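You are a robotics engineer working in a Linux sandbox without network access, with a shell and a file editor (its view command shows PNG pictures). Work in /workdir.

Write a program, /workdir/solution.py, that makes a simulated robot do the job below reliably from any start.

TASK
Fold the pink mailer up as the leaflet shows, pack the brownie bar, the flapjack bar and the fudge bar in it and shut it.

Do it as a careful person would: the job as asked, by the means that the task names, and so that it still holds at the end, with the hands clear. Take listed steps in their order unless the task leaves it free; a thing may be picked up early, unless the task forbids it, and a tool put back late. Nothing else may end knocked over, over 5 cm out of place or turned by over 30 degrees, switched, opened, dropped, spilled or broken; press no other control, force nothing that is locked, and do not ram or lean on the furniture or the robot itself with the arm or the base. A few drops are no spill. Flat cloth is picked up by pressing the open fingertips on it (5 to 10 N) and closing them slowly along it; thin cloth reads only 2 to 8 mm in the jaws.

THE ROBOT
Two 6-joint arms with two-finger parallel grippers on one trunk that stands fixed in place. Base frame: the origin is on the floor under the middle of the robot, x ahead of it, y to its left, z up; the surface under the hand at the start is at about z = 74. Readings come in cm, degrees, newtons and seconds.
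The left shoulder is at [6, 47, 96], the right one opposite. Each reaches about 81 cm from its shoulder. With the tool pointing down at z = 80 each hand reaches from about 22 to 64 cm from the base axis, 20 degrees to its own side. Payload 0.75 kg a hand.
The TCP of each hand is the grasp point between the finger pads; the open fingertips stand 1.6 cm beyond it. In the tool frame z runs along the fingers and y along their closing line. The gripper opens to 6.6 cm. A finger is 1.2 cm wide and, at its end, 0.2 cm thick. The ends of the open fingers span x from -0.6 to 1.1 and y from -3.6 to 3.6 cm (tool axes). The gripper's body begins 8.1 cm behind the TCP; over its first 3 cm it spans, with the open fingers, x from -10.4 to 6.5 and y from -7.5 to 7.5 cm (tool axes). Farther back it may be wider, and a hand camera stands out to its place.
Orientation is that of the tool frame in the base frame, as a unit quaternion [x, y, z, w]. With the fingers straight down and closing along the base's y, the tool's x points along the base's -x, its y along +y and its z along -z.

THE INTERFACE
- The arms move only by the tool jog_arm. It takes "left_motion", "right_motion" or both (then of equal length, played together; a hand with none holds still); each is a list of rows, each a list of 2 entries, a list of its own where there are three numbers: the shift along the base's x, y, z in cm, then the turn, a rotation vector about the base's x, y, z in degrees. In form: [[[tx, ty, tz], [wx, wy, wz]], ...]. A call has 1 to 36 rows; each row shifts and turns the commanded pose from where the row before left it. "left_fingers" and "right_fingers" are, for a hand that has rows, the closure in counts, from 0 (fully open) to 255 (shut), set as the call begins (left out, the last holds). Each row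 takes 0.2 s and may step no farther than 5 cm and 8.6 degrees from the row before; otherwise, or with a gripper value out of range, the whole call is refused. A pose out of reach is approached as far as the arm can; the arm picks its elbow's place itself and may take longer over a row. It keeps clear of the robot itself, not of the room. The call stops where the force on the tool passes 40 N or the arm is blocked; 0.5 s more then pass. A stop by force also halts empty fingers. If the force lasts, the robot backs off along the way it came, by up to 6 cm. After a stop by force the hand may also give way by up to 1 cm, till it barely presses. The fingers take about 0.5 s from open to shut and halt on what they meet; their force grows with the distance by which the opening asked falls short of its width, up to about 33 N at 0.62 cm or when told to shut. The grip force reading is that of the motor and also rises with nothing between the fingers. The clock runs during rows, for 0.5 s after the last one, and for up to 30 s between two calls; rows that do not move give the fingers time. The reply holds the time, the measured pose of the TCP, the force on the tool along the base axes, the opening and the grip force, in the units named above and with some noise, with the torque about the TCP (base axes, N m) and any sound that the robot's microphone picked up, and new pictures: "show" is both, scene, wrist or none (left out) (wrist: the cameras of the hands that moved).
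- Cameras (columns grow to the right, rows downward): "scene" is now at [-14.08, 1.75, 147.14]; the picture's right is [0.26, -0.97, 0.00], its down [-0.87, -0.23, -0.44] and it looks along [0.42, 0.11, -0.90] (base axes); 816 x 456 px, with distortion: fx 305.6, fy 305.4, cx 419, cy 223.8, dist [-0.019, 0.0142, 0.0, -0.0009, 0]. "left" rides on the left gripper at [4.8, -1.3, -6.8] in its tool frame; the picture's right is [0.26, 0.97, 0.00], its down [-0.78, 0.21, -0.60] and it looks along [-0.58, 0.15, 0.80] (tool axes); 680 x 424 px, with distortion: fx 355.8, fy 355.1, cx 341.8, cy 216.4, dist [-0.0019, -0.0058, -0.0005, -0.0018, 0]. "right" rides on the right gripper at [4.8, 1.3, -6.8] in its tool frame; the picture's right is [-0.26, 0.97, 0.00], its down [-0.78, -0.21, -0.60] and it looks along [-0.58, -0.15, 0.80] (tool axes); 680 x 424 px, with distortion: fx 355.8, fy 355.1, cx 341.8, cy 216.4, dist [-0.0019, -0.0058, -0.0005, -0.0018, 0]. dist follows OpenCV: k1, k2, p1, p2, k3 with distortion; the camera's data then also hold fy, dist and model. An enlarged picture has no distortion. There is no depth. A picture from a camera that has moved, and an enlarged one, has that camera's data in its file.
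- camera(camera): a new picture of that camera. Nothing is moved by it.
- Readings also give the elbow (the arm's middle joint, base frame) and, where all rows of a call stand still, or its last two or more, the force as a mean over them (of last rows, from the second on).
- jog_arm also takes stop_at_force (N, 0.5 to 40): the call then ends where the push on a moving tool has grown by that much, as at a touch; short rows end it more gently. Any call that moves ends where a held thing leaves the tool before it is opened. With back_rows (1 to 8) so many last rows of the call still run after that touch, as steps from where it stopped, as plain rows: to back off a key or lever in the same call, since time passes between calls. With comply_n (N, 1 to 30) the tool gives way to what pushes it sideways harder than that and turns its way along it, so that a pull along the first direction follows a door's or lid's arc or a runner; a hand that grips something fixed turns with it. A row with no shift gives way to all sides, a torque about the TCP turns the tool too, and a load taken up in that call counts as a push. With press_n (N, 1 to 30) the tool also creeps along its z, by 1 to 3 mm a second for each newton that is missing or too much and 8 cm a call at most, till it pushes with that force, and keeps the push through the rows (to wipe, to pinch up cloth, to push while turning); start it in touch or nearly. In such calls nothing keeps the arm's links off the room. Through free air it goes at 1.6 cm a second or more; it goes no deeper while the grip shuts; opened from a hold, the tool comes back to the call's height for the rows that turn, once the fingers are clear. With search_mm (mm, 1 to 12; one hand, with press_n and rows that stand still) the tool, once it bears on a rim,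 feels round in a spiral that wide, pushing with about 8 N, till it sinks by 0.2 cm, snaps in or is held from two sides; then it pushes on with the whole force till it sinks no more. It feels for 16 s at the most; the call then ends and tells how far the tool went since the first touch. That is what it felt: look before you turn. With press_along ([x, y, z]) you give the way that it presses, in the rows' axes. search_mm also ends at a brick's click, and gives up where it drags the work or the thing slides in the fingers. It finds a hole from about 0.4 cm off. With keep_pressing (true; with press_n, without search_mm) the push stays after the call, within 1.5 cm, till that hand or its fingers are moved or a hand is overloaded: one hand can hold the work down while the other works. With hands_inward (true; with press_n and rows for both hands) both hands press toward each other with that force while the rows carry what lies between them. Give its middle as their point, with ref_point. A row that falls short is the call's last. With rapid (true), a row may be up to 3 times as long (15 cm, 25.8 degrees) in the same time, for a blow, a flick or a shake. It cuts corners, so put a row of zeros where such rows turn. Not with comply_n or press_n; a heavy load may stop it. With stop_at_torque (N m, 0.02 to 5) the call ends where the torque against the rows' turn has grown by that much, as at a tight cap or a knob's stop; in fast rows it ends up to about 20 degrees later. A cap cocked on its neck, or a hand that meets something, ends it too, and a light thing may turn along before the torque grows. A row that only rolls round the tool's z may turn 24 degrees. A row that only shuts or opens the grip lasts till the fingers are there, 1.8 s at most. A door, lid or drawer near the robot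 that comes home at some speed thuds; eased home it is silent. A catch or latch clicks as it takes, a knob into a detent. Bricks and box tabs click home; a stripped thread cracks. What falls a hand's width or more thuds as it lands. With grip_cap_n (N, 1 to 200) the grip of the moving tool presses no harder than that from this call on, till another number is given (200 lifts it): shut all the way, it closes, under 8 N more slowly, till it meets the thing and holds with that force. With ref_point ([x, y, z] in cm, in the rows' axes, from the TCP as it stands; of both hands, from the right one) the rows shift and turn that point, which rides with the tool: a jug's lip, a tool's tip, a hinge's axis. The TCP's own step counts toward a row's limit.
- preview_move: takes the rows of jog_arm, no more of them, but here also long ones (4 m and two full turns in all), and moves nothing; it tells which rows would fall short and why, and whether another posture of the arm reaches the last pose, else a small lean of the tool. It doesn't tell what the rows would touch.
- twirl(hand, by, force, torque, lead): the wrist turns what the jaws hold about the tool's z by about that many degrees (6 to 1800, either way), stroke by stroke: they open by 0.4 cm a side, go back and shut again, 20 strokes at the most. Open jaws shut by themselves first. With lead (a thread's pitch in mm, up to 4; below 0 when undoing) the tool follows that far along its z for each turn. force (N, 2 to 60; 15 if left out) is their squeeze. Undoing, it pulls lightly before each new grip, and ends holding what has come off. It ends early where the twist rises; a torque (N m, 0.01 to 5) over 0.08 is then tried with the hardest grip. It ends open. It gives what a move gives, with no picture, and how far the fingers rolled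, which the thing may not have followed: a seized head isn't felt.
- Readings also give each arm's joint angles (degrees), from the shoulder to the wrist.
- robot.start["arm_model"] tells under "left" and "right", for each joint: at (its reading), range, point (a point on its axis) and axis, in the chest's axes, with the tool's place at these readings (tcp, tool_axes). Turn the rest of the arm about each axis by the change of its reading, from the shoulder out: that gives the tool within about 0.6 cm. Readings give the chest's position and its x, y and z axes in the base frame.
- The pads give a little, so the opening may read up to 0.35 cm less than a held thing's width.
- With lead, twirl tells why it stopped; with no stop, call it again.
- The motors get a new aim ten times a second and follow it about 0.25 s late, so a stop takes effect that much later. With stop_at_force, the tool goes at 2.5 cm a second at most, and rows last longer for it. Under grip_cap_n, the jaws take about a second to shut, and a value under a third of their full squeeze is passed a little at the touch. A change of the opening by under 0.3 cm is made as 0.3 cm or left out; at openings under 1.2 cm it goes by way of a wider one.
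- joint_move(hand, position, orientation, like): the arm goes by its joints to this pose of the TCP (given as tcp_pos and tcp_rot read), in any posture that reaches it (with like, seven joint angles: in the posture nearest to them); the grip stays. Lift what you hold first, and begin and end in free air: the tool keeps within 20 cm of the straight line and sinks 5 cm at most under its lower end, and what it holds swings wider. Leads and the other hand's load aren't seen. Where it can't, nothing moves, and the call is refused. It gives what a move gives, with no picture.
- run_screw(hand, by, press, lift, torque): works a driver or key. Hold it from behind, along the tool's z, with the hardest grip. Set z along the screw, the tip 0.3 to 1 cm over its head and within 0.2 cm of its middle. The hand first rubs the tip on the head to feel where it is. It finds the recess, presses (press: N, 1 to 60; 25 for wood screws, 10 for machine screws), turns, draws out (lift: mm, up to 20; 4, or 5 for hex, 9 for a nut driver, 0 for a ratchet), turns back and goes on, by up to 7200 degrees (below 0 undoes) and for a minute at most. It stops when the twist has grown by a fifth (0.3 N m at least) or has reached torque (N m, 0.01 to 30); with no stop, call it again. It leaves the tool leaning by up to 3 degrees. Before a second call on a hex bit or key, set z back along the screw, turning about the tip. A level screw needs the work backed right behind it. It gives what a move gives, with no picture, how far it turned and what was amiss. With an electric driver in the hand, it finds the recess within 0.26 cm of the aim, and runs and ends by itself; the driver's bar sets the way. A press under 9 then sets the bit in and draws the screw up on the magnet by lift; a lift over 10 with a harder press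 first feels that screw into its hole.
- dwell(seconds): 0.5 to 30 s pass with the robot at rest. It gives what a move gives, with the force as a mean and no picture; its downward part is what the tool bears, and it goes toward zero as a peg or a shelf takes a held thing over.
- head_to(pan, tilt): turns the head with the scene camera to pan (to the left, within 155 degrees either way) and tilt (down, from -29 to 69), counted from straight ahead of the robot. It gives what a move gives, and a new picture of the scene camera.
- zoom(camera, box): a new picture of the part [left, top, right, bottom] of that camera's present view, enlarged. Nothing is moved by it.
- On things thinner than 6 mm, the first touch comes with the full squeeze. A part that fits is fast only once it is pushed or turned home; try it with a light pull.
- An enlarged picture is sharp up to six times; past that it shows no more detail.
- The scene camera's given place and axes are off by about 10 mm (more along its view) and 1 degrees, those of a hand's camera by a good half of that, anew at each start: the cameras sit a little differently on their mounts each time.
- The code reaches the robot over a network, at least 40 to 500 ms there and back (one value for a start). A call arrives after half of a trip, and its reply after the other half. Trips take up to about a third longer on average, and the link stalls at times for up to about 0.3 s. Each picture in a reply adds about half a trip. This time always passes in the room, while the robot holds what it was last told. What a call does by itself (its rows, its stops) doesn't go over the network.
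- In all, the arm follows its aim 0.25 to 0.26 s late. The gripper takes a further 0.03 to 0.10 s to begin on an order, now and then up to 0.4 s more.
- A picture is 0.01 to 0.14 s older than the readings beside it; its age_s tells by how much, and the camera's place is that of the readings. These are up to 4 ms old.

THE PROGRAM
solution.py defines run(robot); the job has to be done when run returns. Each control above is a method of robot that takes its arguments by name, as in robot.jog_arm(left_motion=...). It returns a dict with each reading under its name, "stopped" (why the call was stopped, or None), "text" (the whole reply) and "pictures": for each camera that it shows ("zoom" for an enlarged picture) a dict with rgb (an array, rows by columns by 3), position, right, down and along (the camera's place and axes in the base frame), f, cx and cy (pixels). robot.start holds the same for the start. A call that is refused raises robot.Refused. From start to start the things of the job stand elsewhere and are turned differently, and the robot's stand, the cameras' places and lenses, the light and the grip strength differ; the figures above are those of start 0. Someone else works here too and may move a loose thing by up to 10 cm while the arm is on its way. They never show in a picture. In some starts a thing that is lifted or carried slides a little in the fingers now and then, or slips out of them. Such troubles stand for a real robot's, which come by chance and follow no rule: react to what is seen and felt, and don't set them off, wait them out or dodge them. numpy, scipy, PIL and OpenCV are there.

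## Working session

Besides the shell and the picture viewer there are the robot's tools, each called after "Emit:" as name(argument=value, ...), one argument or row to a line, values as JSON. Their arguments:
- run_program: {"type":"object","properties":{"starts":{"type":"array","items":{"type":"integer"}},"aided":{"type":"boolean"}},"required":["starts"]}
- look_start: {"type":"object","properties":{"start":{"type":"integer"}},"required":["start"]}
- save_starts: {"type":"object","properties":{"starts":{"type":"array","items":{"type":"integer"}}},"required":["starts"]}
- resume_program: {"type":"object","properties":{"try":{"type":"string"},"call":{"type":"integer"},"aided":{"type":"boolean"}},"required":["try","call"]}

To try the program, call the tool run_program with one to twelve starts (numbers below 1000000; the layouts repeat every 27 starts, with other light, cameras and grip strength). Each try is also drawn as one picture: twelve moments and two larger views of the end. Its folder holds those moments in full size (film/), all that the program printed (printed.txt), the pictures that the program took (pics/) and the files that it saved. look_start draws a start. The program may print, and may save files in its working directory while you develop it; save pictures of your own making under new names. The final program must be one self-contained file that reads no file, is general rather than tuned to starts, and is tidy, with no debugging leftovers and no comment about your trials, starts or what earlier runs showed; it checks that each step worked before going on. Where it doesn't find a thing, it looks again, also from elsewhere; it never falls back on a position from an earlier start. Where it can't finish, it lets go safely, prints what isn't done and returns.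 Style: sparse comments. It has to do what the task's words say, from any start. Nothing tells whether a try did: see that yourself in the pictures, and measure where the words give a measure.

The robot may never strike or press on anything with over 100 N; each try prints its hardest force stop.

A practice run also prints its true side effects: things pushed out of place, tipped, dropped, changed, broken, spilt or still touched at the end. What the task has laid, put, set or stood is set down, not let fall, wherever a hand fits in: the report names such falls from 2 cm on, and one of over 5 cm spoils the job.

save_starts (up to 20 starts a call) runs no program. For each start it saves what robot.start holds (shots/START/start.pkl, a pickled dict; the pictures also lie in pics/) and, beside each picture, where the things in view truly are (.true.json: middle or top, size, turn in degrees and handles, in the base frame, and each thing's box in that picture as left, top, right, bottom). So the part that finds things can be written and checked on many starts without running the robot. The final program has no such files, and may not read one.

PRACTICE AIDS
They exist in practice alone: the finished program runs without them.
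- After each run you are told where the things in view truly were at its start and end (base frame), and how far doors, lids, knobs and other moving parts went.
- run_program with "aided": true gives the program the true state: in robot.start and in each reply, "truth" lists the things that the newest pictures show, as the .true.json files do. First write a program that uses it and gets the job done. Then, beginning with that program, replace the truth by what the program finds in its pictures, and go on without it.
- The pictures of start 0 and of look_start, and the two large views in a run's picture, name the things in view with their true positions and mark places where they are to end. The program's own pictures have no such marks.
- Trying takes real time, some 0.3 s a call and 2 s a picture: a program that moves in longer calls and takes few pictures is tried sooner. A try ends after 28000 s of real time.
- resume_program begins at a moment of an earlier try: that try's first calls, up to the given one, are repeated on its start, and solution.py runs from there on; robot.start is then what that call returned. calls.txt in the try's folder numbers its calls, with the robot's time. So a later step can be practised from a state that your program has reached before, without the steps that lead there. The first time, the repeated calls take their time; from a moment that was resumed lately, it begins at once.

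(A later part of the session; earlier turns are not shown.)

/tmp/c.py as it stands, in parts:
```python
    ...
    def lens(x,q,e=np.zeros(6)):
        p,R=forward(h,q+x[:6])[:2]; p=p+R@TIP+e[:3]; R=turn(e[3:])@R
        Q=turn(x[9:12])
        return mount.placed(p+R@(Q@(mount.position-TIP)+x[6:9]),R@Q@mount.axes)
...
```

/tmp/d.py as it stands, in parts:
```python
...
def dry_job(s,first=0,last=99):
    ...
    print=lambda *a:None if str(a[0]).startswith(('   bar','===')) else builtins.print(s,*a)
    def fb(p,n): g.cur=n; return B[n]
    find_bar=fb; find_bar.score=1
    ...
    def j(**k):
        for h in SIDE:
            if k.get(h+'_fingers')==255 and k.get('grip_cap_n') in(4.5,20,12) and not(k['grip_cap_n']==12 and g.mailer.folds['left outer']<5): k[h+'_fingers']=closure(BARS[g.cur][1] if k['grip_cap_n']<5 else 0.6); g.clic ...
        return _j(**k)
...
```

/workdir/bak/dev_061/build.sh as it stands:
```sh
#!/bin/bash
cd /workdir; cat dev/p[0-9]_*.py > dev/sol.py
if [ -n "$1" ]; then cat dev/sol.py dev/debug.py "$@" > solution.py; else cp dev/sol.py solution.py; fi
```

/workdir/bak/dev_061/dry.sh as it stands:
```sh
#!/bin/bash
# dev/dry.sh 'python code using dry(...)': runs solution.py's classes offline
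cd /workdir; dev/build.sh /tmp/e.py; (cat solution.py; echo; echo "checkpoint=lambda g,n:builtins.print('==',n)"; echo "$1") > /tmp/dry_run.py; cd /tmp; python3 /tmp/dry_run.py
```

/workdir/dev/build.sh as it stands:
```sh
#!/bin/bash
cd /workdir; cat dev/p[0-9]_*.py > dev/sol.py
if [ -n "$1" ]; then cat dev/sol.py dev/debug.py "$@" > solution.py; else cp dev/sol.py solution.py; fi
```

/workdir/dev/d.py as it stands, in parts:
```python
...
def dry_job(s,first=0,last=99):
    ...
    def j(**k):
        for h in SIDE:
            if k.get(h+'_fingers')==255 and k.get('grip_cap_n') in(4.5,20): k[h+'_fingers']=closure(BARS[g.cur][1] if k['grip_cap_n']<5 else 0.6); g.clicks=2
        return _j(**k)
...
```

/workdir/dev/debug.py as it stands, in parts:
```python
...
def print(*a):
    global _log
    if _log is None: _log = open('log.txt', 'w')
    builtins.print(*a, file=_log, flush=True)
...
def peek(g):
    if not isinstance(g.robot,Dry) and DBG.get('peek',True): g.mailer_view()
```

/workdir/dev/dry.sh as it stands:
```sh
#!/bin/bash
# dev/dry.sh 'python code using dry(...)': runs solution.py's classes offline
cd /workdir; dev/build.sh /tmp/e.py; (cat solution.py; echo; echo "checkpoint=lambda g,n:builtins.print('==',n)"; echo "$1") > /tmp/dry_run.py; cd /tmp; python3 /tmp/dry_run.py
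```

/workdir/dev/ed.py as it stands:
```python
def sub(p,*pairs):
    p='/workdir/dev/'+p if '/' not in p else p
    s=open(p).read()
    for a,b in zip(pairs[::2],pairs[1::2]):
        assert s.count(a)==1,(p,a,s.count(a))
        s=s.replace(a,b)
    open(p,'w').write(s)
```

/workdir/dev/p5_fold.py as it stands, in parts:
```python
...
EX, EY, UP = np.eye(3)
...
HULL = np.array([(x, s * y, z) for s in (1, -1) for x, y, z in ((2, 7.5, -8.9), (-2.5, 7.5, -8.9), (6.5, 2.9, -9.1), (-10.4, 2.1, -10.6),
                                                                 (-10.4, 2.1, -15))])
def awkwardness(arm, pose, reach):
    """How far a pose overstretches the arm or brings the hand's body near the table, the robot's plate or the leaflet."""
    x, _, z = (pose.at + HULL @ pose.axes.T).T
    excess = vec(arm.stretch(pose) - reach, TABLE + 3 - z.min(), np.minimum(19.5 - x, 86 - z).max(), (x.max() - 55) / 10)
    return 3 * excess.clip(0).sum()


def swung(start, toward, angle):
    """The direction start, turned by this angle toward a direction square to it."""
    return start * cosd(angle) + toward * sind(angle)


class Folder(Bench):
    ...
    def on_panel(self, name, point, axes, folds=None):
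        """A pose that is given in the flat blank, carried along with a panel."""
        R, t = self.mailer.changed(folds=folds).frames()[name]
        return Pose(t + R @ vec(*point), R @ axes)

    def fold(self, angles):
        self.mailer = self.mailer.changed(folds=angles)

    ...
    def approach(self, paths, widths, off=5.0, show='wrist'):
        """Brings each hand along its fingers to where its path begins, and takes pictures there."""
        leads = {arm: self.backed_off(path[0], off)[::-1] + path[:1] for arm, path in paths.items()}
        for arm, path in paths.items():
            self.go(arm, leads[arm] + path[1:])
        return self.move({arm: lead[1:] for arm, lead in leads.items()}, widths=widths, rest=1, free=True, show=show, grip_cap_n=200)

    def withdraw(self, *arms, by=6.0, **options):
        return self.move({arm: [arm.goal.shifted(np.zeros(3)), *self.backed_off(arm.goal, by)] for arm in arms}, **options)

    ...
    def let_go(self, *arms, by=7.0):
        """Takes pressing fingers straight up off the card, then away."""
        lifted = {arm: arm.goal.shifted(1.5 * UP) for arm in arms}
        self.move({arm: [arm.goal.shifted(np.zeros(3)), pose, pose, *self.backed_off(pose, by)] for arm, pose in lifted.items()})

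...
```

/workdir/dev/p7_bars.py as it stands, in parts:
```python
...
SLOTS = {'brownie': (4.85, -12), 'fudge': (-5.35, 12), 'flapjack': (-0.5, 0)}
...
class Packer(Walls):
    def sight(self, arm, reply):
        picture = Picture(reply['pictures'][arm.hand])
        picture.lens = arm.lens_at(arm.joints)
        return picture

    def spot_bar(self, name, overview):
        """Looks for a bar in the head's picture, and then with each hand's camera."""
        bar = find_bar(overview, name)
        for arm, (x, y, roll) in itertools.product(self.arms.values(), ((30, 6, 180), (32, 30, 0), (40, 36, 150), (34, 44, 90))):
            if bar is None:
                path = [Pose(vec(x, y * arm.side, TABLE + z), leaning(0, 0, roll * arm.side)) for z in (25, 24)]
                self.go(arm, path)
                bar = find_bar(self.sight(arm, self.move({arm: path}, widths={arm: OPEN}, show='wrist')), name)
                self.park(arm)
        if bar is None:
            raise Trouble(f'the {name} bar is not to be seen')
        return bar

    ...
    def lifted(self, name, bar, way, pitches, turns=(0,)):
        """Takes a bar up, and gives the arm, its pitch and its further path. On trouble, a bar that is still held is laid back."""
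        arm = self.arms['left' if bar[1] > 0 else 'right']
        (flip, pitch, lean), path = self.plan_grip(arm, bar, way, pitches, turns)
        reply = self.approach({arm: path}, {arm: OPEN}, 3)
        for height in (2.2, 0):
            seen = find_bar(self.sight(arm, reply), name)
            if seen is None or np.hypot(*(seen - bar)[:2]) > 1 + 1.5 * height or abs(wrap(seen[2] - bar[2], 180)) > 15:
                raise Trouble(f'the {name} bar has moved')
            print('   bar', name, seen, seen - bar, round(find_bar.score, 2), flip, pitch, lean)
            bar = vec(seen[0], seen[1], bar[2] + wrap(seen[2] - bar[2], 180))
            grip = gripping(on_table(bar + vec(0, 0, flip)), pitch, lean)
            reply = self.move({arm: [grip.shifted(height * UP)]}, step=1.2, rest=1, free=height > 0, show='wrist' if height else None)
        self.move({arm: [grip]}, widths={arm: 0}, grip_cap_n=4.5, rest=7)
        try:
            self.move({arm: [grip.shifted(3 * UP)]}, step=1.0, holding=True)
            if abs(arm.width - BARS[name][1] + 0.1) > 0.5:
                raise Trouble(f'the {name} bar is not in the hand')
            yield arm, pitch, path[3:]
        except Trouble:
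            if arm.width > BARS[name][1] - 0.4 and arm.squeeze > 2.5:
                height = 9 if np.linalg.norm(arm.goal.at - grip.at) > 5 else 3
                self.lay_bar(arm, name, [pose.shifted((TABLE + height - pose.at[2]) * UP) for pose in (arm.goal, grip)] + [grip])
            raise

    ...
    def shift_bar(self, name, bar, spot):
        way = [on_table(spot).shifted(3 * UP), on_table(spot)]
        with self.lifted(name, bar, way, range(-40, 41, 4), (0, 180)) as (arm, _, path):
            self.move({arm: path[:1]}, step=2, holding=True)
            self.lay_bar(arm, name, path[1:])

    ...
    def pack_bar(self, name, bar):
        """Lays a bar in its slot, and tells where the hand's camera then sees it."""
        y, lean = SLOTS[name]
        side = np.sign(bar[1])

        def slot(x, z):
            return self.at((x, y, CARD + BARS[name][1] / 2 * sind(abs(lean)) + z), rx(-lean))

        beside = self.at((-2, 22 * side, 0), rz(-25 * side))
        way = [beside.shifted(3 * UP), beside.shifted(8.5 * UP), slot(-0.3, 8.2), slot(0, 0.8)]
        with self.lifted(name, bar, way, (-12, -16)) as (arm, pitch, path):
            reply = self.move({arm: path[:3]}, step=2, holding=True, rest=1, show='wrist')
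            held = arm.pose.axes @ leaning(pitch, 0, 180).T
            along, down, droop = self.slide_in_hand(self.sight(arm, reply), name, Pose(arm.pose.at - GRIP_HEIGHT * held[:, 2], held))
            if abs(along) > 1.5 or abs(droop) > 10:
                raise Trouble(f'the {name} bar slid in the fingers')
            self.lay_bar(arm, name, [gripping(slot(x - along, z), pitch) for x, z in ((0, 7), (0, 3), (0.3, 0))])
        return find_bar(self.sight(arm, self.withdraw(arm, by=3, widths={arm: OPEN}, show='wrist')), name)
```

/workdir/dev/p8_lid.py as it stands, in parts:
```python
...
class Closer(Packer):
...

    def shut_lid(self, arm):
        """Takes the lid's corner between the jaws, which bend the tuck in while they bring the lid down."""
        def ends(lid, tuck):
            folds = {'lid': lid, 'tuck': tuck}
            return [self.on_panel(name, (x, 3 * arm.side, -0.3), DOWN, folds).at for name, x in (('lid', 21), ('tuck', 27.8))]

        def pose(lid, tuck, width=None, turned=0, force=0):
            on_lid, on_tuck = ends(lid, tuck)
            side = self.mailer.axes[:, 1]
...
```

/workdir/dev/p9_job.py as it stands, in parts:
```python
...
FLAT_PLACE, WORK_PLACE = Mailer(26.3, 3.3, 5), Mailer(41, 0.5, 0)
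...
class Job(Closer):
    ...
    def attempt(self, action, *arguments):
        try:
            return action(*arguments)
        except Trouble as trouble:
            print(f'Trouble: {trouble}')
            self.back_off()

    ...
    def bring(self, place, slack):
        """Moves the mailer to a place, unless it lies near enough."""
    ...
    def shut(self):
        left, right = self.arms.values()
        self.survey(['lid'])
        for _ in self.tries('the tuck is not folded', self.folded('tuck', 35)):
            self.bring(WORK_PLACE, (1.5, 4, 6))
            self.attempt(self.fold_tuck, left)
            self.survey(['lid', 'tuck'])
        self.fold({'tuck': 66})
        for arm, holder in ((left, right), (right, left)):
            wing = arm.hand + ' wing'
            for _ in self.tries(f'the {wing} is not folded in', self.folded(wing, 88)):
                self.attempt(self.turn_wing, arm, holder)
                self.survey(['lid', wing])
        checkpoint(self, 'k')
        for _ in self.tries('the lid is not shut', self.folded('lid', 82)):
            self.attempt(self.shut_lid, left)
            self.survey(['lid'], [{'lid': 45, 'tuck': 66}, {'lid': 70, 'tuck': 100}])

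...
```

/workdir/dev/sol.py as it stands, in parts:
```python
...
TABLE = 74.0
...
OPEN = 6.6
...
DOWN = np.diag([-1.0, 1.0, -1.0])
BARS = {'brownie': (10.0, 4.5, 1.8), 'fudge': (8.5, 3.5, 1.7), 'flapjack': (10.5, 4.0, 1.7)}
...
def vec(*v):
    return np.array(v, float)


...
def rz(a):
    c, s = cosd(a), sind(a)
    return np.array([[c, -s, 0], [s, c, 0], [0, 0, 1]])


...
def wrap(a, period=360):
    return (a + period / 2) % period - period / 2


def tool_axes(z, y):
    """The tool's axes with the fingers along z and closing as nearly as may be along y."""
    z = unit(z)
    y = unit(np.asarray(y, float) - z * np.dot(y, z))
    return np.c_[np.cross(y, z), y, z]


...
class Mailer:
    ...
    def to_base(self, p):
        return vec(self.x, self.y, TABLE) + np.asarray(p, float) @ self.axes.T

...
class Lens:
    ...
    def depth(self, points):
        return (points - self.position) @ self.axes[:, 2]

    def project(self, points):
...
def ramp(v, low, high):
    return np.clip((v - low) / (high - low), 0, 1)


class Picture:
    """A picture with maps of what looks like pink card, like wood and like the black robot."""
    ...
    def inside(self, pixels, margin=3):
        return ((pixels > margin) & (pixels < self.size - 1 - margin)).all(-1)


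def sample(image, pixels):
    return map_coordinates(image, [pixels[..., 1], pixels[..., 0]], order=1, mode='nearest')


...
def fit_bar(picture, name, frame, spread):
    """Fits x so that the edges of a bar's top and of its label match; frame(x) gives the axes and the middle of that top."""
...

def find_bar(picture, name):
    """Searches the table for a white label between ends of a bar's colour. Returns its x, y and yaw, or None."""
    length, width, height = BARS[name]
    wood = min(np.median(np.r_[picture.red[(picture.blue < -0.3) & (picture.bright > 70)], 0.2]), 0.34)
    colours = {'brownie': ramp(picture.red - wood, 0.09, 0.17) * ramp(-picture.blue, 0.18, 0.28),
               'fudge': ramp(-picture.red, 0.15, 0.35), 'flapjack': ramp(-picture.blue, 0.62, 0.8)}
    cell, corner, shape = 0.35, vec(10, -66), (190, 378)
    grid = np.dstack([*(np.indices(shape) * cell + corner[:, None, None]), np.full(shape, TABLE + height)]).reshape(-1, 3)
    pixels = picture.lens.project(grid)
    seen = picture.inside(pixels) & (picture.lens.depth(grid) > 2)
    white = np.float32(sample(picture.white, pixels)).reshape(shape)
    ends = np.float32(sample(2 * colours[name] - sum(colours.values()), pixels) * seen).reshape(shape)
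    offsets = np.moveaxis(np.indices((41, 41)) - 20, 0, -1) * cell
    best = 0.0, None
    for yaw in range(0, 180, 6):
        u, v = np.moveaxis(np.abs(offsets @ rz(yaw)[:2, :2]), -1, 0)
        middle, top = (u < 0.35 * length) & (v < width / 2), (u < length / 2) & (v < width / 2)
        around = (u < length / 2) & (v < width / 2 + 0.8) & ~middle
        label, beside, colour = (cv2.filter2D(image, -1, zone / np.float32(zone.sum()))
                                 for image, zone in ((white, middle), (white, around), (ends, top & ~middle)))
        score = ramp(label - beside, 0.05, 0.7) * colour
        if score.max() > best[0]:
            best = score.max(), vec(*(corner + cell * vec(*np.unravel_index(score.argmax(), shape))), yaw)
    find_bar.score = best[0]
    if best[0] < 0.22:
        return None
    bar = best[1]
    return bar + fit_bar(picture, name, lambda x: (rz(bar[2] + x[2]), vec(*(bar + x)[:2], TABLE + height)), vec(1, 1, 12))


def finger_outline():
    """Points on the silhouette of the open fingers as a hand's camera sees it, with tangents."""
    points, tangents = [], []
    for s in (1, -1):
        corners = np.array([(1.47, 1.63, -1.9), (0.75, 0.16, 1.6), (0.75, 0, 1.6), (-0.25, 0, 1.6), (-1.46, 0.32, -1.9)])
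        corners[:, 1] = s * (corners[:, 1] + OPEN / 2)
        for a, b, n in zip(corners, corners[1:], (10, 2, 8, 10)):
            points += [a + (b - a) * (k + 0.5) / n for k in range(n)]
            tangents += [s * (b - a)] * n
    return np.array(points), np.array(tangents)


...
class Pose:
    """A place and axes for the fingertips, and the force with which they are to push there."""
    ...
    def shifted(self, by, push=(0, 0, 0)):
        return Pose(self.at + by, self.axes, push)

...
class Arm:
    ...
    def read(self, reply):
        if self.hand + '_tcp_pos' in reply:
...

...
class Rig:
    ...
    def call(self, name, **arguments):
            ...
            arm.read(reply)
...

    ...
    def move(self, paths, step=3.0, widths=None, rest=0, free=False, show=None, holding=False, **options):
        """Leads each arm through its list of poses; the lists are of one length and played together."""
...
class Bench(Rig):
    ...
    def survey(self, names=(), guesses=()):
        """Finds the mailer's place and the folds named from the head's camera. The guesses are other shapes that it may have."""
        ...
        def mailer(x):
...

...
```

View /tmp/m.png

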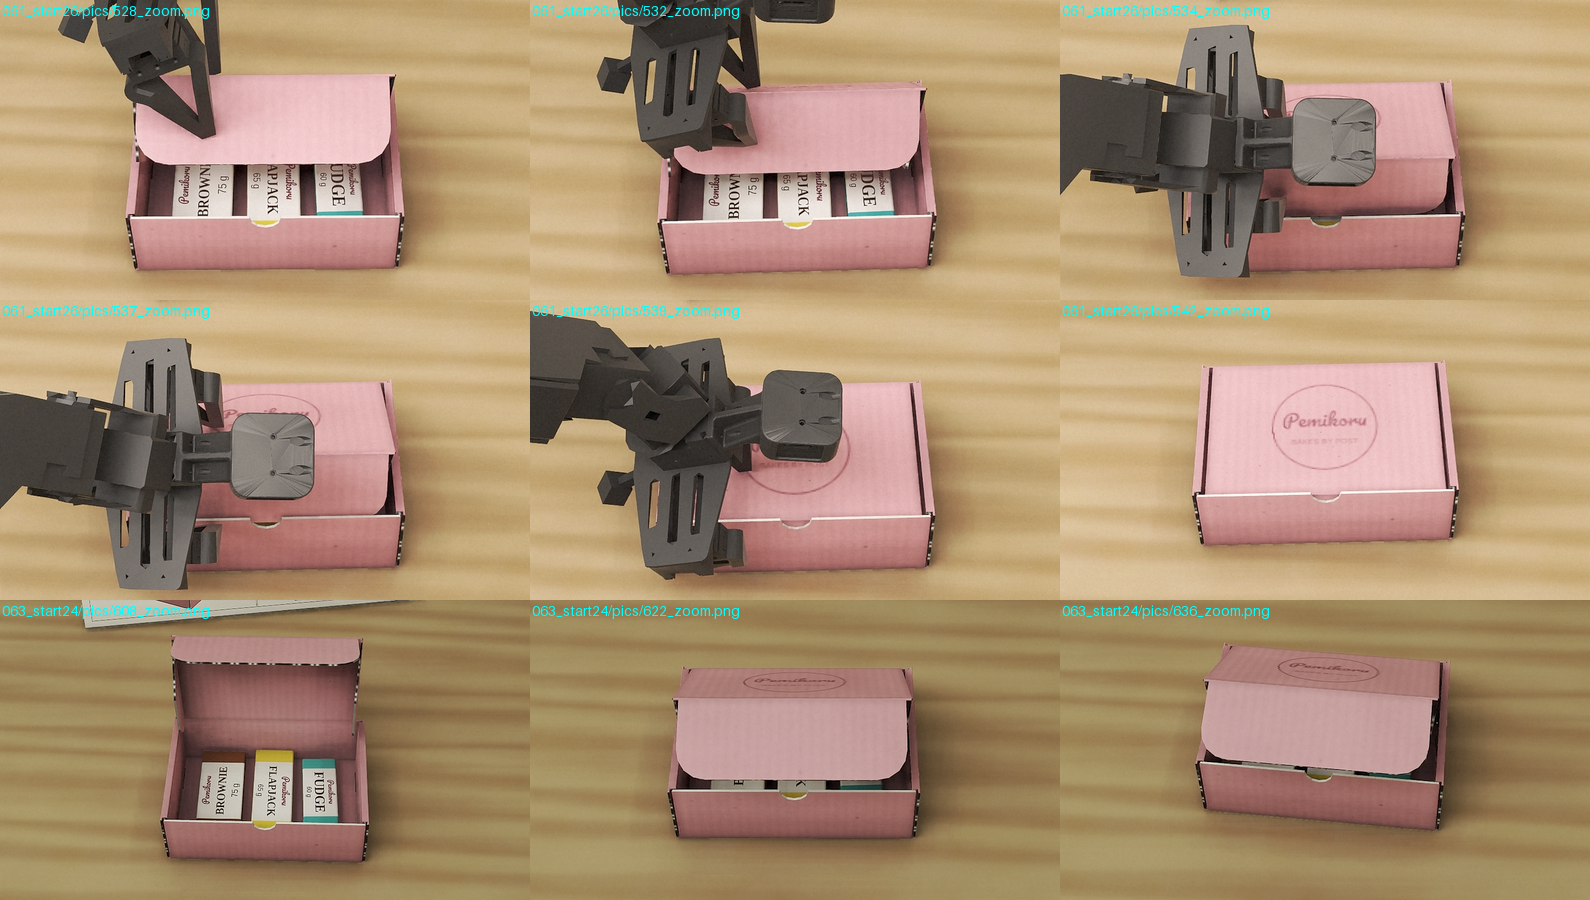

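```bash
cd /workdir; cat dev/t_bars.py; cat dev/ed.py; for s in 2 15 17; do echo == $s; grep -n -B1 -A1 "Trouble" runs/063_start$s/log.txt | cut -c1-170 | grep -i -B1 -A1 "bar" | head -14; done; ls runs/063_start2/pics | grep png | head -30 | tr '\n' ' '; ls runs/063_start15/pics | grep png | tail -16 | tr '\n' ' '
```

```text
import json,pickle,time
from sol import *
np.set_printoptions(precision=2,suppress=True,linewidth=200)
good=[];t0=time.time();n=0
for s in range(27):
    st=pickle.load(open(f'/workdir/shots/{s}/start.pkl','rb'))
    T={}
    for cam in ('scene','left','right'):
        d=json.load(open(f'/workdir/shots/{s}/pics/000_{cam}.true.json')); d=d if isinstance(d,list) else d['things']
        T.update({t['name']:t for t in d})
    out=[]
    for cam in ('scene','left','right'):
        P=Picture(st['pictures'][cam])
        for name in BARS:
            b=find_bar(P,name); t=T[name+' bar']; n+=1
            if b is None:
                if cam=='scene' or find_bar.score>0.1: out.append(f'{cam[0]}:{name[:2]} none {find_bar.score:.2f}')
                continue
            e=np.r_[b[:2]-t['centre'][:2],wrap(b[2]-t['yaw'],180)]
            if np.hypot(*e[:2])>6 or abs(e[2])>6 or find_bar.score<0.3: out.append(f'{cam[0]}:{name[:2]} {e} {find_bar.score:.2f}')
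            else: good.append(np.r_[cam=='scene',e,find_bar.score])
    if out: print(s,*out,sep=' | ')
good=np.array(good)
for k in (0,1): print(k,(good[:,0]==k).sum(),good[good[:,0]==k].mean(0),good[good[:,0]==k].std(0))
def sub(p,*pairs):
    p='/workdir/dev/'+p if '/' not in p else p
    s=open(p).read()
    for a,b in zip(pairs[::2],pairs[1::2]):
        assert s.count(a)==1,(p,a,s.count(a))
        s=s.replace(a,b)
    open(p,'w').write(s)
== 2
20-      ## [[29.2, -6.9, 74.1] 22 t0] 
21:Trouble: the flapjack bar has moved
22-#25 t51 jog_ | r [ -5.75 -30.02   2.74] e[-0.03 -0.09 -0.06] F[-1.  0.  3.] w6.60/0
--
47-      ## [[29.2, -6.9, 74.1] 22 t0] 
48:Trouble: the brownie bar has moved
49-#47 t102 jog_ | l [24.41 18.3   2.93] e[ 0.12 -0.15  0.13] F[ 2. -2.  3.] w6.60/0
--
58-      ## [[29.2, -6.9, 74.1] 22 t0] 
59:Trouble: the brownie bar has moved
60-#55 t119 jog_ | l [24.28 18.39  2.7 ] e[ 0.   -0.09 -0.1 ] F[ 1. -4.  2.] w6.60/0
--
69-      ## [[29.2, -6.9, 74.1] 22 t0] 
70:Trouble: the brownie bar has moved
== 15
17-      ## [[32.6, 3.0, 74.1] 39 t0] 
18:Trouble: the fudge bar has moved
19-#24 t49 jog_ | r [ -1.2  -31.78   6.15] e[ 0.   -0.1  -0.16] F[-4.  1.  1.] w6.60/0
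--
507-      ## [[41.5, -1.0, 74.1] 0 t0] lfe=90 rfe=90 lo=90 lt=89 li=91 ro=90 rt=88 ri=92 lw=-1.8
508:Trouble FINAL the brownie bar is not to be seen
== 17
20-      ## [[27.2, -13.8, 74.1] -23 t0] 
21:Trouble: the flapjack bar has moved
22-#26 t45 jog_ | r [ 34.39 -15.91   2.93] e[0.12 0.02 0.13] F[-4. -2.  5.] w6.60/0
--
31-      ## [[27.2, -13.8, 74.1] -23 t0] 
32:Trouble: the flapjack bar has moved
33-#34 t59 jog_ | r [ 34.33 -15.83   2.83] e[0.09 0.12 0.03] F[-4. -3.  5.] w6.60/0
--
42-      ## [[27.2, -13.8, 74.1] -23 t0] 
43:Trouble: the flapjack bar has moved
44-#42 t72 jog_ | r [ 34.36 -15.94   2.73] e[ 0.08  0.05 -0.07] F[-4. -3.  3.] w6.60/0
--
53-      ## [[27.2, -13.8, 74.1] -23 t0] 
54:Trouble: the flapjack bar has moved
000_left.png 000_right.png 000_scene.png 003_scene.png 008_left.png 008_right.png 014_left.png 014_right.png 021_left.png 021_right.png 025_zoom.png 026_scene.png 028_right.png 029_right.png 036_scene.png 038_right.png 040_right.png 054_scene.png 058_left.png 059_left.png 066_scene.png 068_left.png 069_left.png 076_scene.png 078_left.png 079_left.png 086_scene.png 088_left.png 089_left.png 102_scene.png 532_zoom.png 533_scene.png 536_left.png 537_left.png 541_left.png 546_left.png 548_zoom.png 549_scene.png 551_left.png 555_left.png 559_left.png 563_left.png 567_right.png 571_right.png 575_right.png 579_right.png 
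```

```bash
cd /workdir; cat > /tmp/s.py <<'E'
from ed import sub
s=open('/workdir/dev/p2_vision.py').read()
a=s.index('def find_bar('); b=s.index('def finger_outline')
new='''def find_bar(picture, name, near=None, reach=0):
    """Searches for a white label between ends of a bar's colour, on the whole table or within reach of where it should be.

    Returns the bar's x, y and yaw, or None.
    """
    length, width, height = BARS[name]
    wood = min(np.median(np.r_[picture.red[(picture.blue < -0.3) & (picture.bright > 70)], 0.2]), 0.34)
    colours = {'brownie': ramp(picture.red - wood, 0.09, 0.17) * ramp(-picture.blue, 0.18, 0.28),
               'fudge': ramp(-picture.red, 0.15, 0.35), 'flapjack': ramp(-picture.blue, 0.62, 0.8)}
    cell, corner, shape, yaws = 0.35, vec(10, -66), (190, 378), np.arange(0, 180, 6)
    if near is not None:
        corner, shape, yaws = near[:2] - 40 * cell, (81, 81), near[2] + np.arange(-12, 13, 4)
    grid = np.dstack([*(np.indices(shape) * cell + corner[:, None, None]), np.full(shape, TABLE + height)])
    pixels = picture.lens.project(grid.reshape(-1, 3)).reshape(*shape, 2)
    seen = np.float32(picture.inside(pixels) & (picture.lens.depth(grid) > 2))
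    white, ends = (np.float32(sample(image, pixels)) * seen for image in (picture.white, 2 * colours[name] - sum(colours.values())))
    offsets = np.moveaxis(np.indices((41, 41)) - 20, 0, -1) * cell

    def mean(image, zone):
        return cv2.filter2D(image, -1, np.float32(zone)) / np.maximum(cv2.filter2D(seen, -1, np.float32(zone)), 0.4 * zone.sum())

    best = 0.0, None
    for yaw in yaws:
        u, v = np.moveaxis(np.abs(offsets @ rz(yaw)[:2, :2]), -1, 0)
        middle, top = (u < 0.35 * length) & (v < width / 2), (u < length / 2) & (v < width / 2)
        around = (u < length / 2) & (v < width / 2 + 0.8) & ~middle
        colour = mean(ends, top & ~middle)
        if near is not None:
            colour = (1 + colour) / 2 * (np.linalg.norm(grid[..., :2] - near[:2], axis=2) < reach)
        whole = cv2.filter2D(seen, -1, np.float32(around)) > 0.5 * around.sum()
        score = ramp(mean(white, middle) - mean(white, around), 0.05, 0.7) * colour * whole
        if score.max() > best[0]:
            best = score.max(), vec(*grid[np.unravel_index(score.argmax(), shape)][:2], yaw)
    find_bar.score = best[0]
    if best[0] < 0.22:
        return None
    bar = best[1]
    return bar + fit_bar(picture, name, lambda x: (rz(bar[2] + x[2]), vec(*(bar + x)[:2], TABLE + height)), vec(1, 1, 12))


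'''
open('/workdir/dev/p2_vision.py','w').write(s[:a]+new+s[b:])
E
cp dev/p2_vision.py /tmp/p2_old.py; dev/build.sh; cp dev/sol.py /tmp/sol_old.py; dev/py /tmp/s.py; dev/build.sh; time dev/py dev/t_bars.py; cat runs/063_start2/pics/058_left.json | head -c 900
```

```text
1 | r:fu none 0.11
4 | l:fu none 0.15
9 | l:br none 0.21
14 | s:fl none 0.02
16 | s:fu [-5.26  3.73  5.26] 0.30 | l:fl none 0.12
22 | l:br none 0.12
23 | r:br none 0.19
26 | l:br [-4.31 -4.43  2.93] 0.97
0 68 [ 0.    0.18 -0.05  0.15  0.85] [0.   1.46 1.59 2.29 0.15]
1 79 [ 1.   -0.15  0.02 -0.14  0.78] [0.   1.51 1.18 1.07 0.11]
{"position": [49.48, 21.77, 91.43], "right": [0.5262, -0.8484, 0.0569], "down": [-0.7845, -0.4586, 0.4173], "along": [-0.328, -0.2643, -0.907], "f": 355.8, "cx": 341.8, "cy": 216.4, "fy": 355.1, "dist": [-0.0019, -0.0058, -0.0005, -0.0018, 0], "model": "radial", "age_s": 0.039}
real	3m7.500s
user	3m4.556s
sys	0m0.472s
```

```bash
cd /workdir; cat > /tmp/s.py <<'E'
from ed import sub
sub('p2_vision.py',"> 0.5 * around.sum()","> (0.8 if near is None else 0.5) * around.sum()")
E
dev/py /tmp/s.py; dev/build.sh; cat > /tmp/t.py <<'E'
import json,pickle,sys
from sol import *
from PIL import Image,ImageDraw
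np.set_printoptions(precision=2,suppress=True,linewidth=200)
def load(f):
    d=json.load(open(f+'.json')); d['rgb']=np.array(Image.open(f+'.png').convert('RGB')); return Picture(d)
def truth(s):
    T={}
    for cam in ('scene','left','right'):
        d=json.load(open(f'/workdir/shots/{s}/pics/000_{cam}.true.json')); d=d if isinstance(d,list) else d['things']
        T.update({t['name']:t for t in d})
    return {b:vec(*T[b+' bar']['centre'][:2],T[b+' bar']['yaw']) for b in BARS}
ims=[]
for s,f,name,near in ((2,'058_left','brownie',None),(2,'059_left','brownie',None),(2,'069_left','brownie',None),(2,'029_right','flapjack',None),(2,'028_right','flapjack',None),(15,'546_left','brownie',vec(41.5,3.85,0)),(15,'546_left','fudge',vec(41.5,3.85,0)),(15,'549_scene','brownie',vec(41.5,3.85,0)),(15,'546_left','flapjack',vec(41.5,-1.5,0))):
    P=load(f'/workdir/runs/063_start{s}/pics/{f}'); near=truth(s)[name] if near is None else near
    b=find_bar(P,name,near,3.5); print(s,f,name,b if b is None else b-near,round(find_bar.score,2))
    im=P.rgb.copy()
    if b is not None:
        c=np.array([(-1,-1),(1,-1),(1,1),(-1,1)])*BARS[name][:2]/2@rz(b[2])[:2,:2].T+b[:2]
        cv2.polylines(im,[np.round(P.lens.project(np.c_[c,np.full(4,TABLE+1.75)])).astype(np.int32)],True,(0,255,0),1)
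    ims.append(cv2.resize(im,(500,310)))
cv2.imwrite('/tmp/m.png',np.vstack([np.hstack(ims[k:k+3]) for k in (0,3,6)])[...,::-1])
E
dev/py /tmp/t.py
```

```text
2 058_left brownie [ 0.69  0.53 -1.07] 0.72
2 059_left brownie [ 0.3   0.37 -0.25] 0.69
2 069_left brownie [ 0.41  0.09 -1.63] 0.68
2 029_right flapjack None 0.12
2 028_right flapjack [-0.47 -0.51 -1.5 ] 0.82
15 546_left brownie [-0.03 -0.82  0.63] 0.53
15 546_left fudge [-0.56 -1.31  0.29] 0.46
15 549_scene brownie [ 0.97 -1.04  0.22] 0.51
15 546_left flapjack [0.16 4.29 0.07] 0.31
```

View /tmp/m.png

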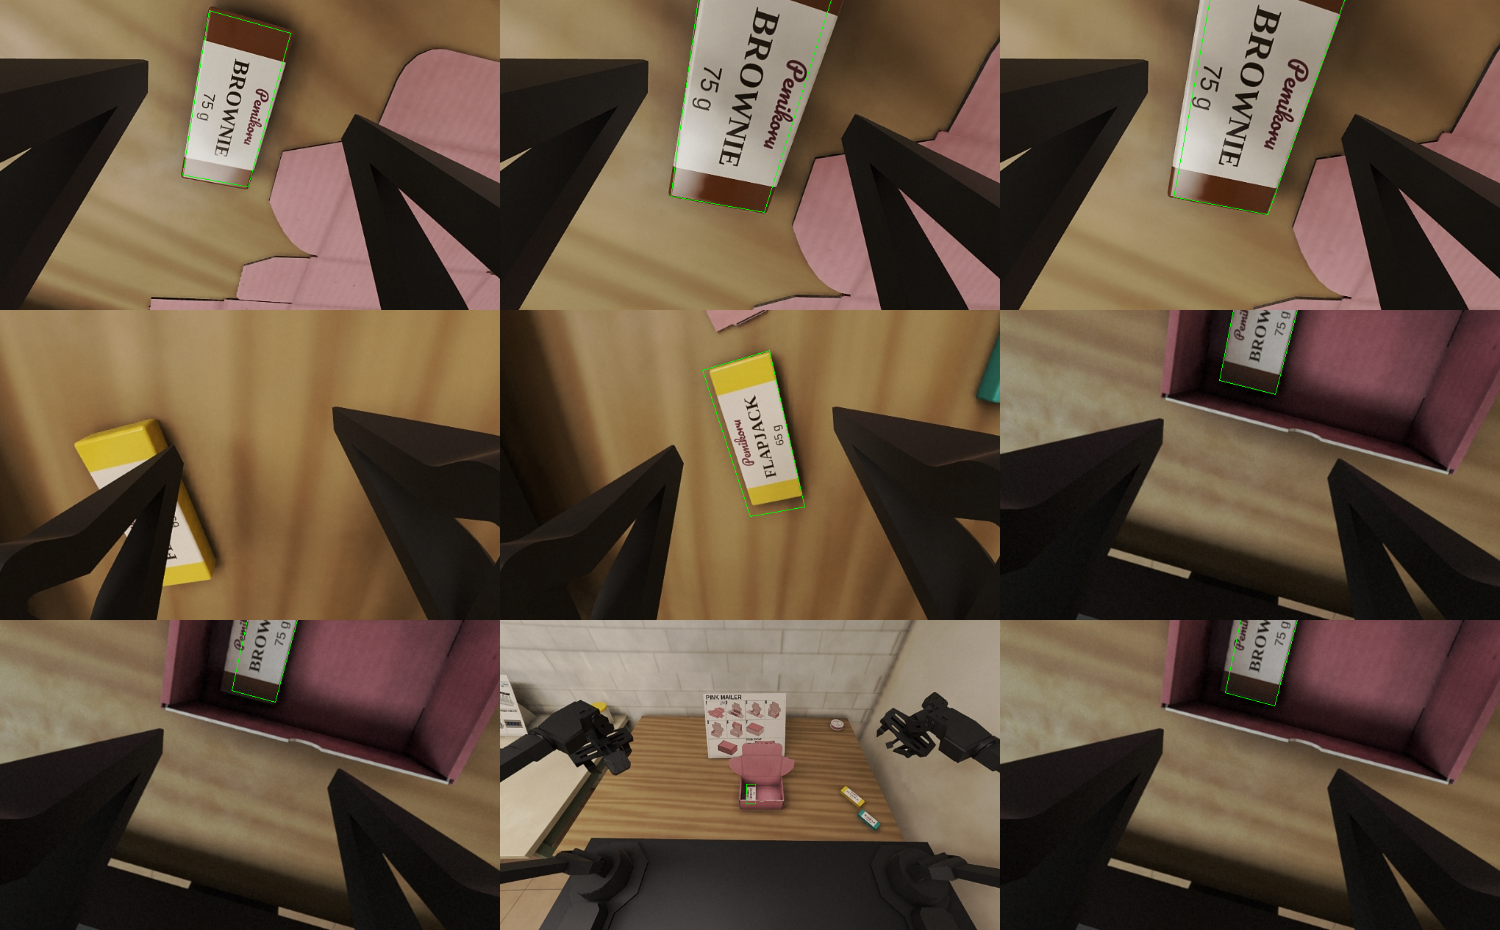

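```bash
cd /workdir; cat > /tmp/s.py <<'E'
from ed import sub
sub('p7_bars.py',
"""        bar = find_bar(overview, name)
""","""        bar = find_bar(overview, name)
        if bar is None and self.mailer.folds['left outer'] >= 75:
            bar = self.in_slot(overview, name)
""",
"""    def spot_bar(self""","""    def in_slot(self, picture, name):
        return find_bar(picture, name, vec(*self.mailer.to_base((0, SLOTS[name][0], 0))[:2], self.mailer.yaw), 2)

    def spot_bar(self""",
"""            seen = find_bar(self.sight(arm, reply), name)
            if seen is None or np.hypot(*(seen - bar)[:2]) > 1 + 1.5 * height or abs(wrap(seen[2] - bar[2], 180)) > 15:
""","""            seen = find_bar(self.sight(arm, reply), name, bar, 1 + 1.5 * height)
            if seen is None or np.hypot(*(seen - bar)[:2]) > 1 + 1.5 * height:
""",
"""            bar = vec(seen[0], seen[1], bar[2] + wrap(seen[2] - bar[2], 180))
""","""            bar = seen
""",
"range(-40, 41, 4)","range(-40, 13, 4)",
"""        return find_bar(self.sight(arm, self.withdraw(arm, by=3, widths={arm: OPEN}, show='wrist')), name)""",
"""        return self.in_slot(self.sight(arm, self.withdraw(arm, by=3, widths={arm: OPEN}, show='wrist')), name)""")
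sub('p5_fold.py',"x, _, z = (pose.at + HULL","x, y, z = (pose.at + HULL",
"(x.max() - 55) / 10)","np.minimum(x - 55, 28 - np.abs(y)).max() / 10)")
s=open('/workdir/dev/p8_lid.py').read()
a=s.index('    def shut_lid(')
s=s[:a]+'''    def shut_lid(self, arm, bend=116):
        """Takes the lid's corner between the jaws, which bend the tuck in and keep it so till its edge is behind the front wall."""
        def ends(lid, tuck):
            folds = {'lid': lid, 'tuck': tuck}
            return [self.on_panel(name, (x, 3 * arm.side, -0.3), DOWN, folds).at for name, x in (('lid', 21), ('tuck', 27.6))]

        def span(tuck):
            return np.linalg.norm(np.subtract(*ends(0, tuck)))

        def pose(lid, tuck, width, force=0):
            on_lid, on_tuck = ends(lid, tuck)
            # The finger on the tuck stays above the front wall.
            dip = np.degrees(min(np.arctan2(on_lid[2] - on_tuck[2], np.linalg.norm((on_tuck - on_lid)[:2])),
                                 np.arcsin(min((on_lid[2] - TABLE - 7.4) / width, 1))))
            ahead, side, _ = self.mailer.axes.T
            across = swung(-ahead, -UP, dip)
            axes = tool_axes(-swung(np.cross(side, across), side * arm.side, np.interp(lid, (0, 50), (70, 20))), across)
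            axes = axes @ rz(180 * (axes[:, 0] @ side * arm.side < 0))
            return Pose(on_lid + across * width / 2, axes, -force * UP)

        start, rest = self.mailer.folds['lid'], self.mailer.folds['tuck']
        down = [pose(lid, rest, OPEN) for lid in np.linspace(start, 46, 7)]
        home = [pose(lid, bend, span(bend)) for lid in np.linspace(46, 90, 12)]
        self.approach({arm: [down[0].shifted(-4.5 * down[0].axes[:, 2])] + down + home}, {arm: OPEN}, 4, None)
        self.move({arm: down}, step=1.0, free=True)
        self.fold({'lid': 46})
        peek(self)
        for tuck in np.linspace(rest, bend, 4)[1:]:
            self.move({arm: [pose(46, tuck, span(tuck))]}, widths={arm: span(tuck)}, step=1.0, grip_cap_n=5)
        self.fold({'tuck': bend})
        peek(self)
        self.move({arm: home[:6]}, step=0.7); peek(self)
        self.move({arm: home[6:8]}, step=0.7); peek(self)
        self.fold({'lid': 90, 'tuck': 90})
        self.move({arm: home[8:] + [pose(90, bend, span(bend), 5)]}, step=0.7, rest=1)
        peek(self)
        self.call('dwell', seconds=20)
        self.let_go(arm)
'''
open('/workdir/dev/p8_lid.py','w').write(s)
sub('p9_job.py',"""            self.attempt(self.shut_lid, left)
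            self.survey(['lid'], [""","""            self.bring(WORK_PLACE, (1.0, 4, 5))
            self.attempt(self.shut_lid, left)
            self.survey(['lid', 'tuck'], [""")
sub('/tmp/d.py',"def fb(p,n): g.cur=n; return B[n]","def fb(p,n,*a): g.cur=n; return B[n]","in(4.5,20)","in(4.5,14,20)")
E
dev/py /tmp/s.py; cp /tmp/d.py dev/d.py
dev/dry.sh "$(cat /tmp/d.py)
for x,y,yaw in ((41,0.5,0),(42,4.5,-5),(42,-3.5,-5),(40,4.5,5),(42,-3.5,5)):
    F={n:90 for n in PANELS if n not in('floor','lid','tuck')}; F.update(lid=3,tuck=66); F['left wing']=F['right wing']=96
    g=dry(Job,Mailer(x,y,yaw,F)); DBG['lim']=0.6; builtins.print('--',x,y,yaw)
    a=g.arms['left']; S=[]; _s=a.stretch; a.stretch=lambda p:(S.append(_s(p)),S[-1])[1]
    try: g.shut_lid(a); g.park_both()
    except Trouble as t: builtins.print(t)
    builtins.print('stretch',max(S))
"
```

```text
-- 41 0.5 0
   near l rows shut_lid B90 rail/tuck=0.1 rail/lid=0.5
stretch 52.50254413096062
-- 42 4.5 -5
   near l rows shut_lid B90 rail/tuck=0.1 rail/lid=0.5
stretch 54.23603801191399
-- 42 -3.5 -5
   near l rows shut_lid B90 rail/tuck=0.1 rail/lid=0.5
stretch 57.398942697430236
-- 40 4.5 5
   near l rows shut_lid B90 rail/tuck=0.1 rail/lid=0.5
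stretch 47.79816979397543
-- 42 -3.5 5
   near l rows shut_lid B90 rail/tuck=0.1 rail/lid=0.5
stretch 54.16756078480932Traceback (most recent call last):
  File "/tmp/s.py", line 71, in <module>
    sub('/tmp/d.py',"def fb(p,n): g.cur=n; return B[n]","def fb(p,n,*a): g.cur=n; return B[n]","in(4.5,20)","in(4.5,14,20)")
    ~~~^^^^^^^^^^^^^^^^^^^^^^^^^^^^^^^^^^^^^^^^^^^^^^^^^^^^^^^^^^^^^^^^^^^^^^^^^^^^^^^^^^^^^^^^^^^^^^^^^^^^^^^^^^^^^^^^^^^^^
  File "/workdir/dev/ed.py", line 5, in sub
    assert s.count(a)==1,(p,a,s.count(a))
           ^^^^^^^^^^^^^
AssertionError: ('/tmp/d.py', 'in(4.5,20)', 0)
```

```bash
cd /workdir; grep -n "grip_cap_n" /tmp/d.py; sed -i 's/def fb(p,n):/def fb(p,n,*a):/; s/in(4.5,12,20)/in(4.5,12,14,20)/; s/in(4.5,20,12)/in(4.5,12,14,20)/' /tmp/d.py; grep -n "grip_cap_n\|def fb" /tmp/d.py; cp /tmp/d.py dev/d.py
dev/dry.sh "$(cat /tmp/d.py)
F={n:90 for n in PANELS if n not in('floor','lid','tuck')}; F.update(lid=3,tuck=66); F['left wing']=F['right wing']=96
g=dry(Job,Mailer(41,0.5,0,F)); DBG['check']=False
a=g.arms['left']; M=g.mailer; _m=g.move; P=[]
def mv(paths,**k):
    P.append([(p,k.get('widths',{}).get(a,a.width)) for p in paths[a]]); return _m(paths,**k)
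g.move=mv; g.shut_lid(a)
for ps,lids,t in ((P[1],np.linspace(3,46,7),66),(P[5]+P[6]+P[7][:-1],np.linspace(46,90,12),116)):
  for (p,w),lid in zip(ps,lids):
    m=M.changed(folds={'lid':lid,'tuck':t if lid<70 else 90}); q=a.joints_for(p,a.wanted); C=_cloud(a,q,w,True); fr=m.frames()
    d={(k,n):_pd(C[k],*fr[n],PANELS[n][3]) for k in C for n in fr}
    builtins.print(round(lid),round(w,1),M.from_base(p.at-p.axes[:,1]*w/2),M.from_base(p.at+p.axes[:,1]*w/2),q.round(),' '.join(f'{k}/{n}={v:.1f}' for (k,n),v in d.items() if v<1 and 'ear' not in n))
"
```

```text
26:            if k.get(h+'_fingers')==255 and k.get('grip_cap_n') in(4.5,20,12) and not(k['grip_cap_n']==12 and g.mailer.folds['left outer']<5): k[h+'_fingers']=closure(BARS[g.cur][1] if k['grip_cap_n']<5 else 0.6); g.clicks=2
11:    def fb(p,n,*a): g.cur=n; return B[n]
26:            if k.get(h+'_fingers')==255 and k.get('grip_cap_n') in(4.5,12,14,20) and not(k['grip_cap_n']==12 and g.mailer.folds['left outer']<5): k[h+'_fingers']=closure(BARS[g.cur][1] if k['grip_cap_n']<5 else 0.6); g.clicks=2
3 6.6 [ 2.19  3.   20.4 ] [ 5.95  3.   14.98] [ 27.  47.  73.  83.  77. -61.] fing/lid=0.0 fing/tuck=0.3 fing/left wing=0.7
10 6.6 [ 0.49  3.   19.81] [ 4.89  3.   14.89] [ 29.  46.  72.  75.  77. -63.] fing/lid=0.0 fing/tuck=0.4
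17 6.6 [-1.13  3.   19.  ] [ 3.85  3.   14.68] [ 30.  44.  71.  66.  76. -63.] fing/lid=0.0 fing/tuck=0.4
24 6.6 [-2.64  3.   18.  ] [ 2.84  3.   14.33] [ 33.  41.  71.  58.  74. -64.] fing/lid=0.0 fing/tuck=0.4
32 6.6 [-4.01  3.   16.82] [ 1.89  3.   13.87] [ 36.  39.  72.  49.  71. -62.] fing/lid=0.0 fing/tuck=0.5
39 6.6 [-5.23  3.   15.48] [ 1.    3.   13.28] [ 40.  37.  74.  39.  67. -60.] fing/lid=0.1 fing/tuck=0.5
46 6.6 [-6.26  3.   14.  ] [ 0.19  3.   12.59] [ 44.  35.  75.  28.  64. -55.] fing/lid=0.1 fing/tuck=0.5
46 4.0 [-3.75  3.   11.82] [ 0.19  3.   12.59] [ 50.  28.  90.  12.  37. -51.] fing/lid=0.2 fing/tuck=0.2
50 4.0 [-4.1   3.   11.12] [-0.23  3.   12.16] [ 53.  28.  91.   1.  36. -41.] fing/lid=0.2 fing/tuck=0.2
54 4.0 [-4.4  3.  10.4] [-0.61  3.   11.71] [ 55.  27.  94.  -6.  31. -35.] fing/lid=0.2 fing/tuck=0.2
58 4.0 [-4.65  3.    9.66] [-0.96  3.   11.23] [ 56.  27.  97. -15.  27. -26.] fing/lid=0.2 fing/tuck=0.2
62 4.0 [-4.84  3.    8.9 ] [-1.27  3.   10.73] [ 58.  27. 100. -27.  24. -15.] fing/lid=0.2 fing/tuck=0.2
66 4.0 [-4.99  3.    8.13] [-1.55  3.   10.2 ] [ 60.  27. 103. -42.  21.   0.] fing/lid=0.2 fing/tuck=0.2
70 4.0 [-5.11  3.    7.4 ] [-1.79  3.    9.66] [ 61.  28. 104. -56.  21.  14.] fing/lid=0.2 fing/tuck=0.0
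74 4.0 [-5.63  3.    7.4 ] [-2.   3.   9.1] [ 58.  28. 101. -25.  22. -16.] fing/front=0.9 fing/lid=0.2 fing/tuck=0.1
78 4.0 [-6.01  3.    7.4 ] [-2.16  3.    8.53] [ 55.  30.  97.  -3.  28. -36.] fing/front=0.8 fing/lid=0.1 fing/tuck=0.0
82 4.0 [-6.26  3.    7.4 ] [-2.29  3.    7.95] [ 52.  32.  92.  10.  36. -46.] fing/front=0.9 fing/lid=0.1 fing/tuck=0.4
86 4.0 [-6.38  3.    7.4 ] [-2.37  3.    7.36] [ 50.  35.  86.  19.  45. -52.] fing/front=0.9 fing/lid=0.1 fing/tuck=0.6
90 4.0 [-6.37  3.    7.4 ] [-2.41  3.    6.76] [ 47.  39.  80.  25.  55. -55.] fing/front=0.9 fing/lid=0.1 fing/tuck=1.0
```

```bash
cd /workdir; cat > /tmp/s.py <<'E'
from ed import sub
sub('p8_lid.py',"np.interp(lid, (0, 50), (70, 20))","np.interp(lid, (0, 46, 62), (70, 22, 8))")
E
dev/py /tmp/s.py; cat /tmp/d3.py; time dev/dry.sh "$(cat /tmp/d.py)
dry_job(26)" 2>&1 | cut -c1-150 | sort | uniq -c | sort -k1,1nr | head -60
```

```text
checkpoint=lambda g,n:None
for s in range(27):
    g,B=dry_job(s,0,2); g.attempt(g.drag,FLAT_PLACE,g.flat_spots(FLAT_PLACE)); g.park_both()
    g.mailer=Mailer(41,0.5,0,{'back':89,'front':89}|{k:90 for k in EARS}|{k:90 for a in g.arms.values() for k in side_folds(a)})
    go_on(g,6,9)
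      2 26    near l rows pry<crease_side<attempt B90 rail/l.front ear=0.3
      2 26    near r rows pry<crease_side<attempt B90 rail/r.front ear=0.3
      1 26    near l rows close_side<attempt<work B90 d405/l.wing=0.3
      1 26    near l rows close_side<attempt<work B90 rail/other=-0.2
      1 26    near l rows close_side<attempt<work B90 rail/other=-0.4
      1 26    near l rows crease_side<attempt<work B90 d405/l.wing=0.2
      1 26    near l rows raise_back<attempt<stand_walls B54 rail/l.wing=0.0 d405/l.wing=0.0 body/l.wing=0.2 rail/lid=0.3 rail/tuck=0.3
      1 26    near l rows shut_lid<attempt<shut B90 rail/tuck=0.0
      1 26    near r rows close_side<attempt<work B90 d405/r.wing=0.5
      1 26    near r rows close_side<attempt<work B90 rail/other=-0.2
      1 26    near r rows close_side<attempt<work B90 rail/other=-0.4
      1 26    near r rows crease_side<attempt<work B90 d405/r.wing=0.4
      1 26    near r rows hem<turn_ear<attempt B90 d405/r.wing=0.5
      1 26    near r rows let_go<raise_back<attempt B54 d405/r.wing=0.1
      1 26    near r rows withdraw<hem<turn_ear B90 d405/r.wing=0.5
      1 == 10
      1 == 2
      1 == 3
      1 == 4
      1 == 5
      1 == 6
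      1 == 7
      1 == 8
      1 == 9
      1 == b
      1 == c
      1 == gl
      1 == gr
      1 == k
      1 ALL DONE
real	0m12.035s
user	0m12.177s
sys	0m0.033s
```

```bash
cd /workdir; time dev/dry.sh "$(cat /tmp/d.py /tmp/d3.py)" 2>&1 | grep -v "ALL DONE" | cut -c1-130 | head -50
```

```text
3    near r rows drag<attempt B0  SINGULAR
3    near r rows let_go<drag<attempt B0  SINGULAR
5    near r rows lay_bar<lay<shift_bar B0  SINGULAR
5    near r rows lay_bar<lay<shift_bar B0  SINGULAR
14    near r jump go<approach<lifted B0 rail/leaf=0.0 fing/leaf=0.0
14    near r rows approach<lifted<__enter__ B0 rail/leaf=0.0
14    near r rows lifted<__enter__<shift_bar B0 rail/leaf=0.0 cam/leaf=0.0 body/leaf=0.4
14    near r rows lifted<__enter__<shift_bar B0 rail/leaf=0.0 cam/leaf=0.0 body/leaf=0.0
14    near r rows lifted<__enter__<shift_bar B0 rail/leaf=0.0 cam/leaf=0.0 body/leaf=0.0
14    near r rows lifted<__enter__<shift_bar B0 rail/leaf=0.0 cam/leaf=0.0 body/leaf=0.0
14    near r rows shift_bar<lay_aside<attempt B0 rail/leaf=0.0
17    near r jump go<approach<lifted B0 fing/leaf=0.7
17    near r rows lifted<__enter__<shift_bar B0 rail/leaf=0.0
17    near r rows lifted<__enter__<shift_bar B0 rail/leaf=0.0 cam/leaf=0.0
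17    near r rows lifted<__enter__<shift_bar B0 rail/leaf=0.0 cam/leaf=0.0
17    near r rows lifted<__enter__<shift_bar B0 rail/leaf=0.0 cam/leaf=0.4
24    near r rows lifted<__enter__<shift_bar B0  SINGULAR
24    near r rows lifted<__enter__<shift_bar B0  SINGULAR
real	1m10.993s
user	1m10.301s
sys	0m0.065s
```

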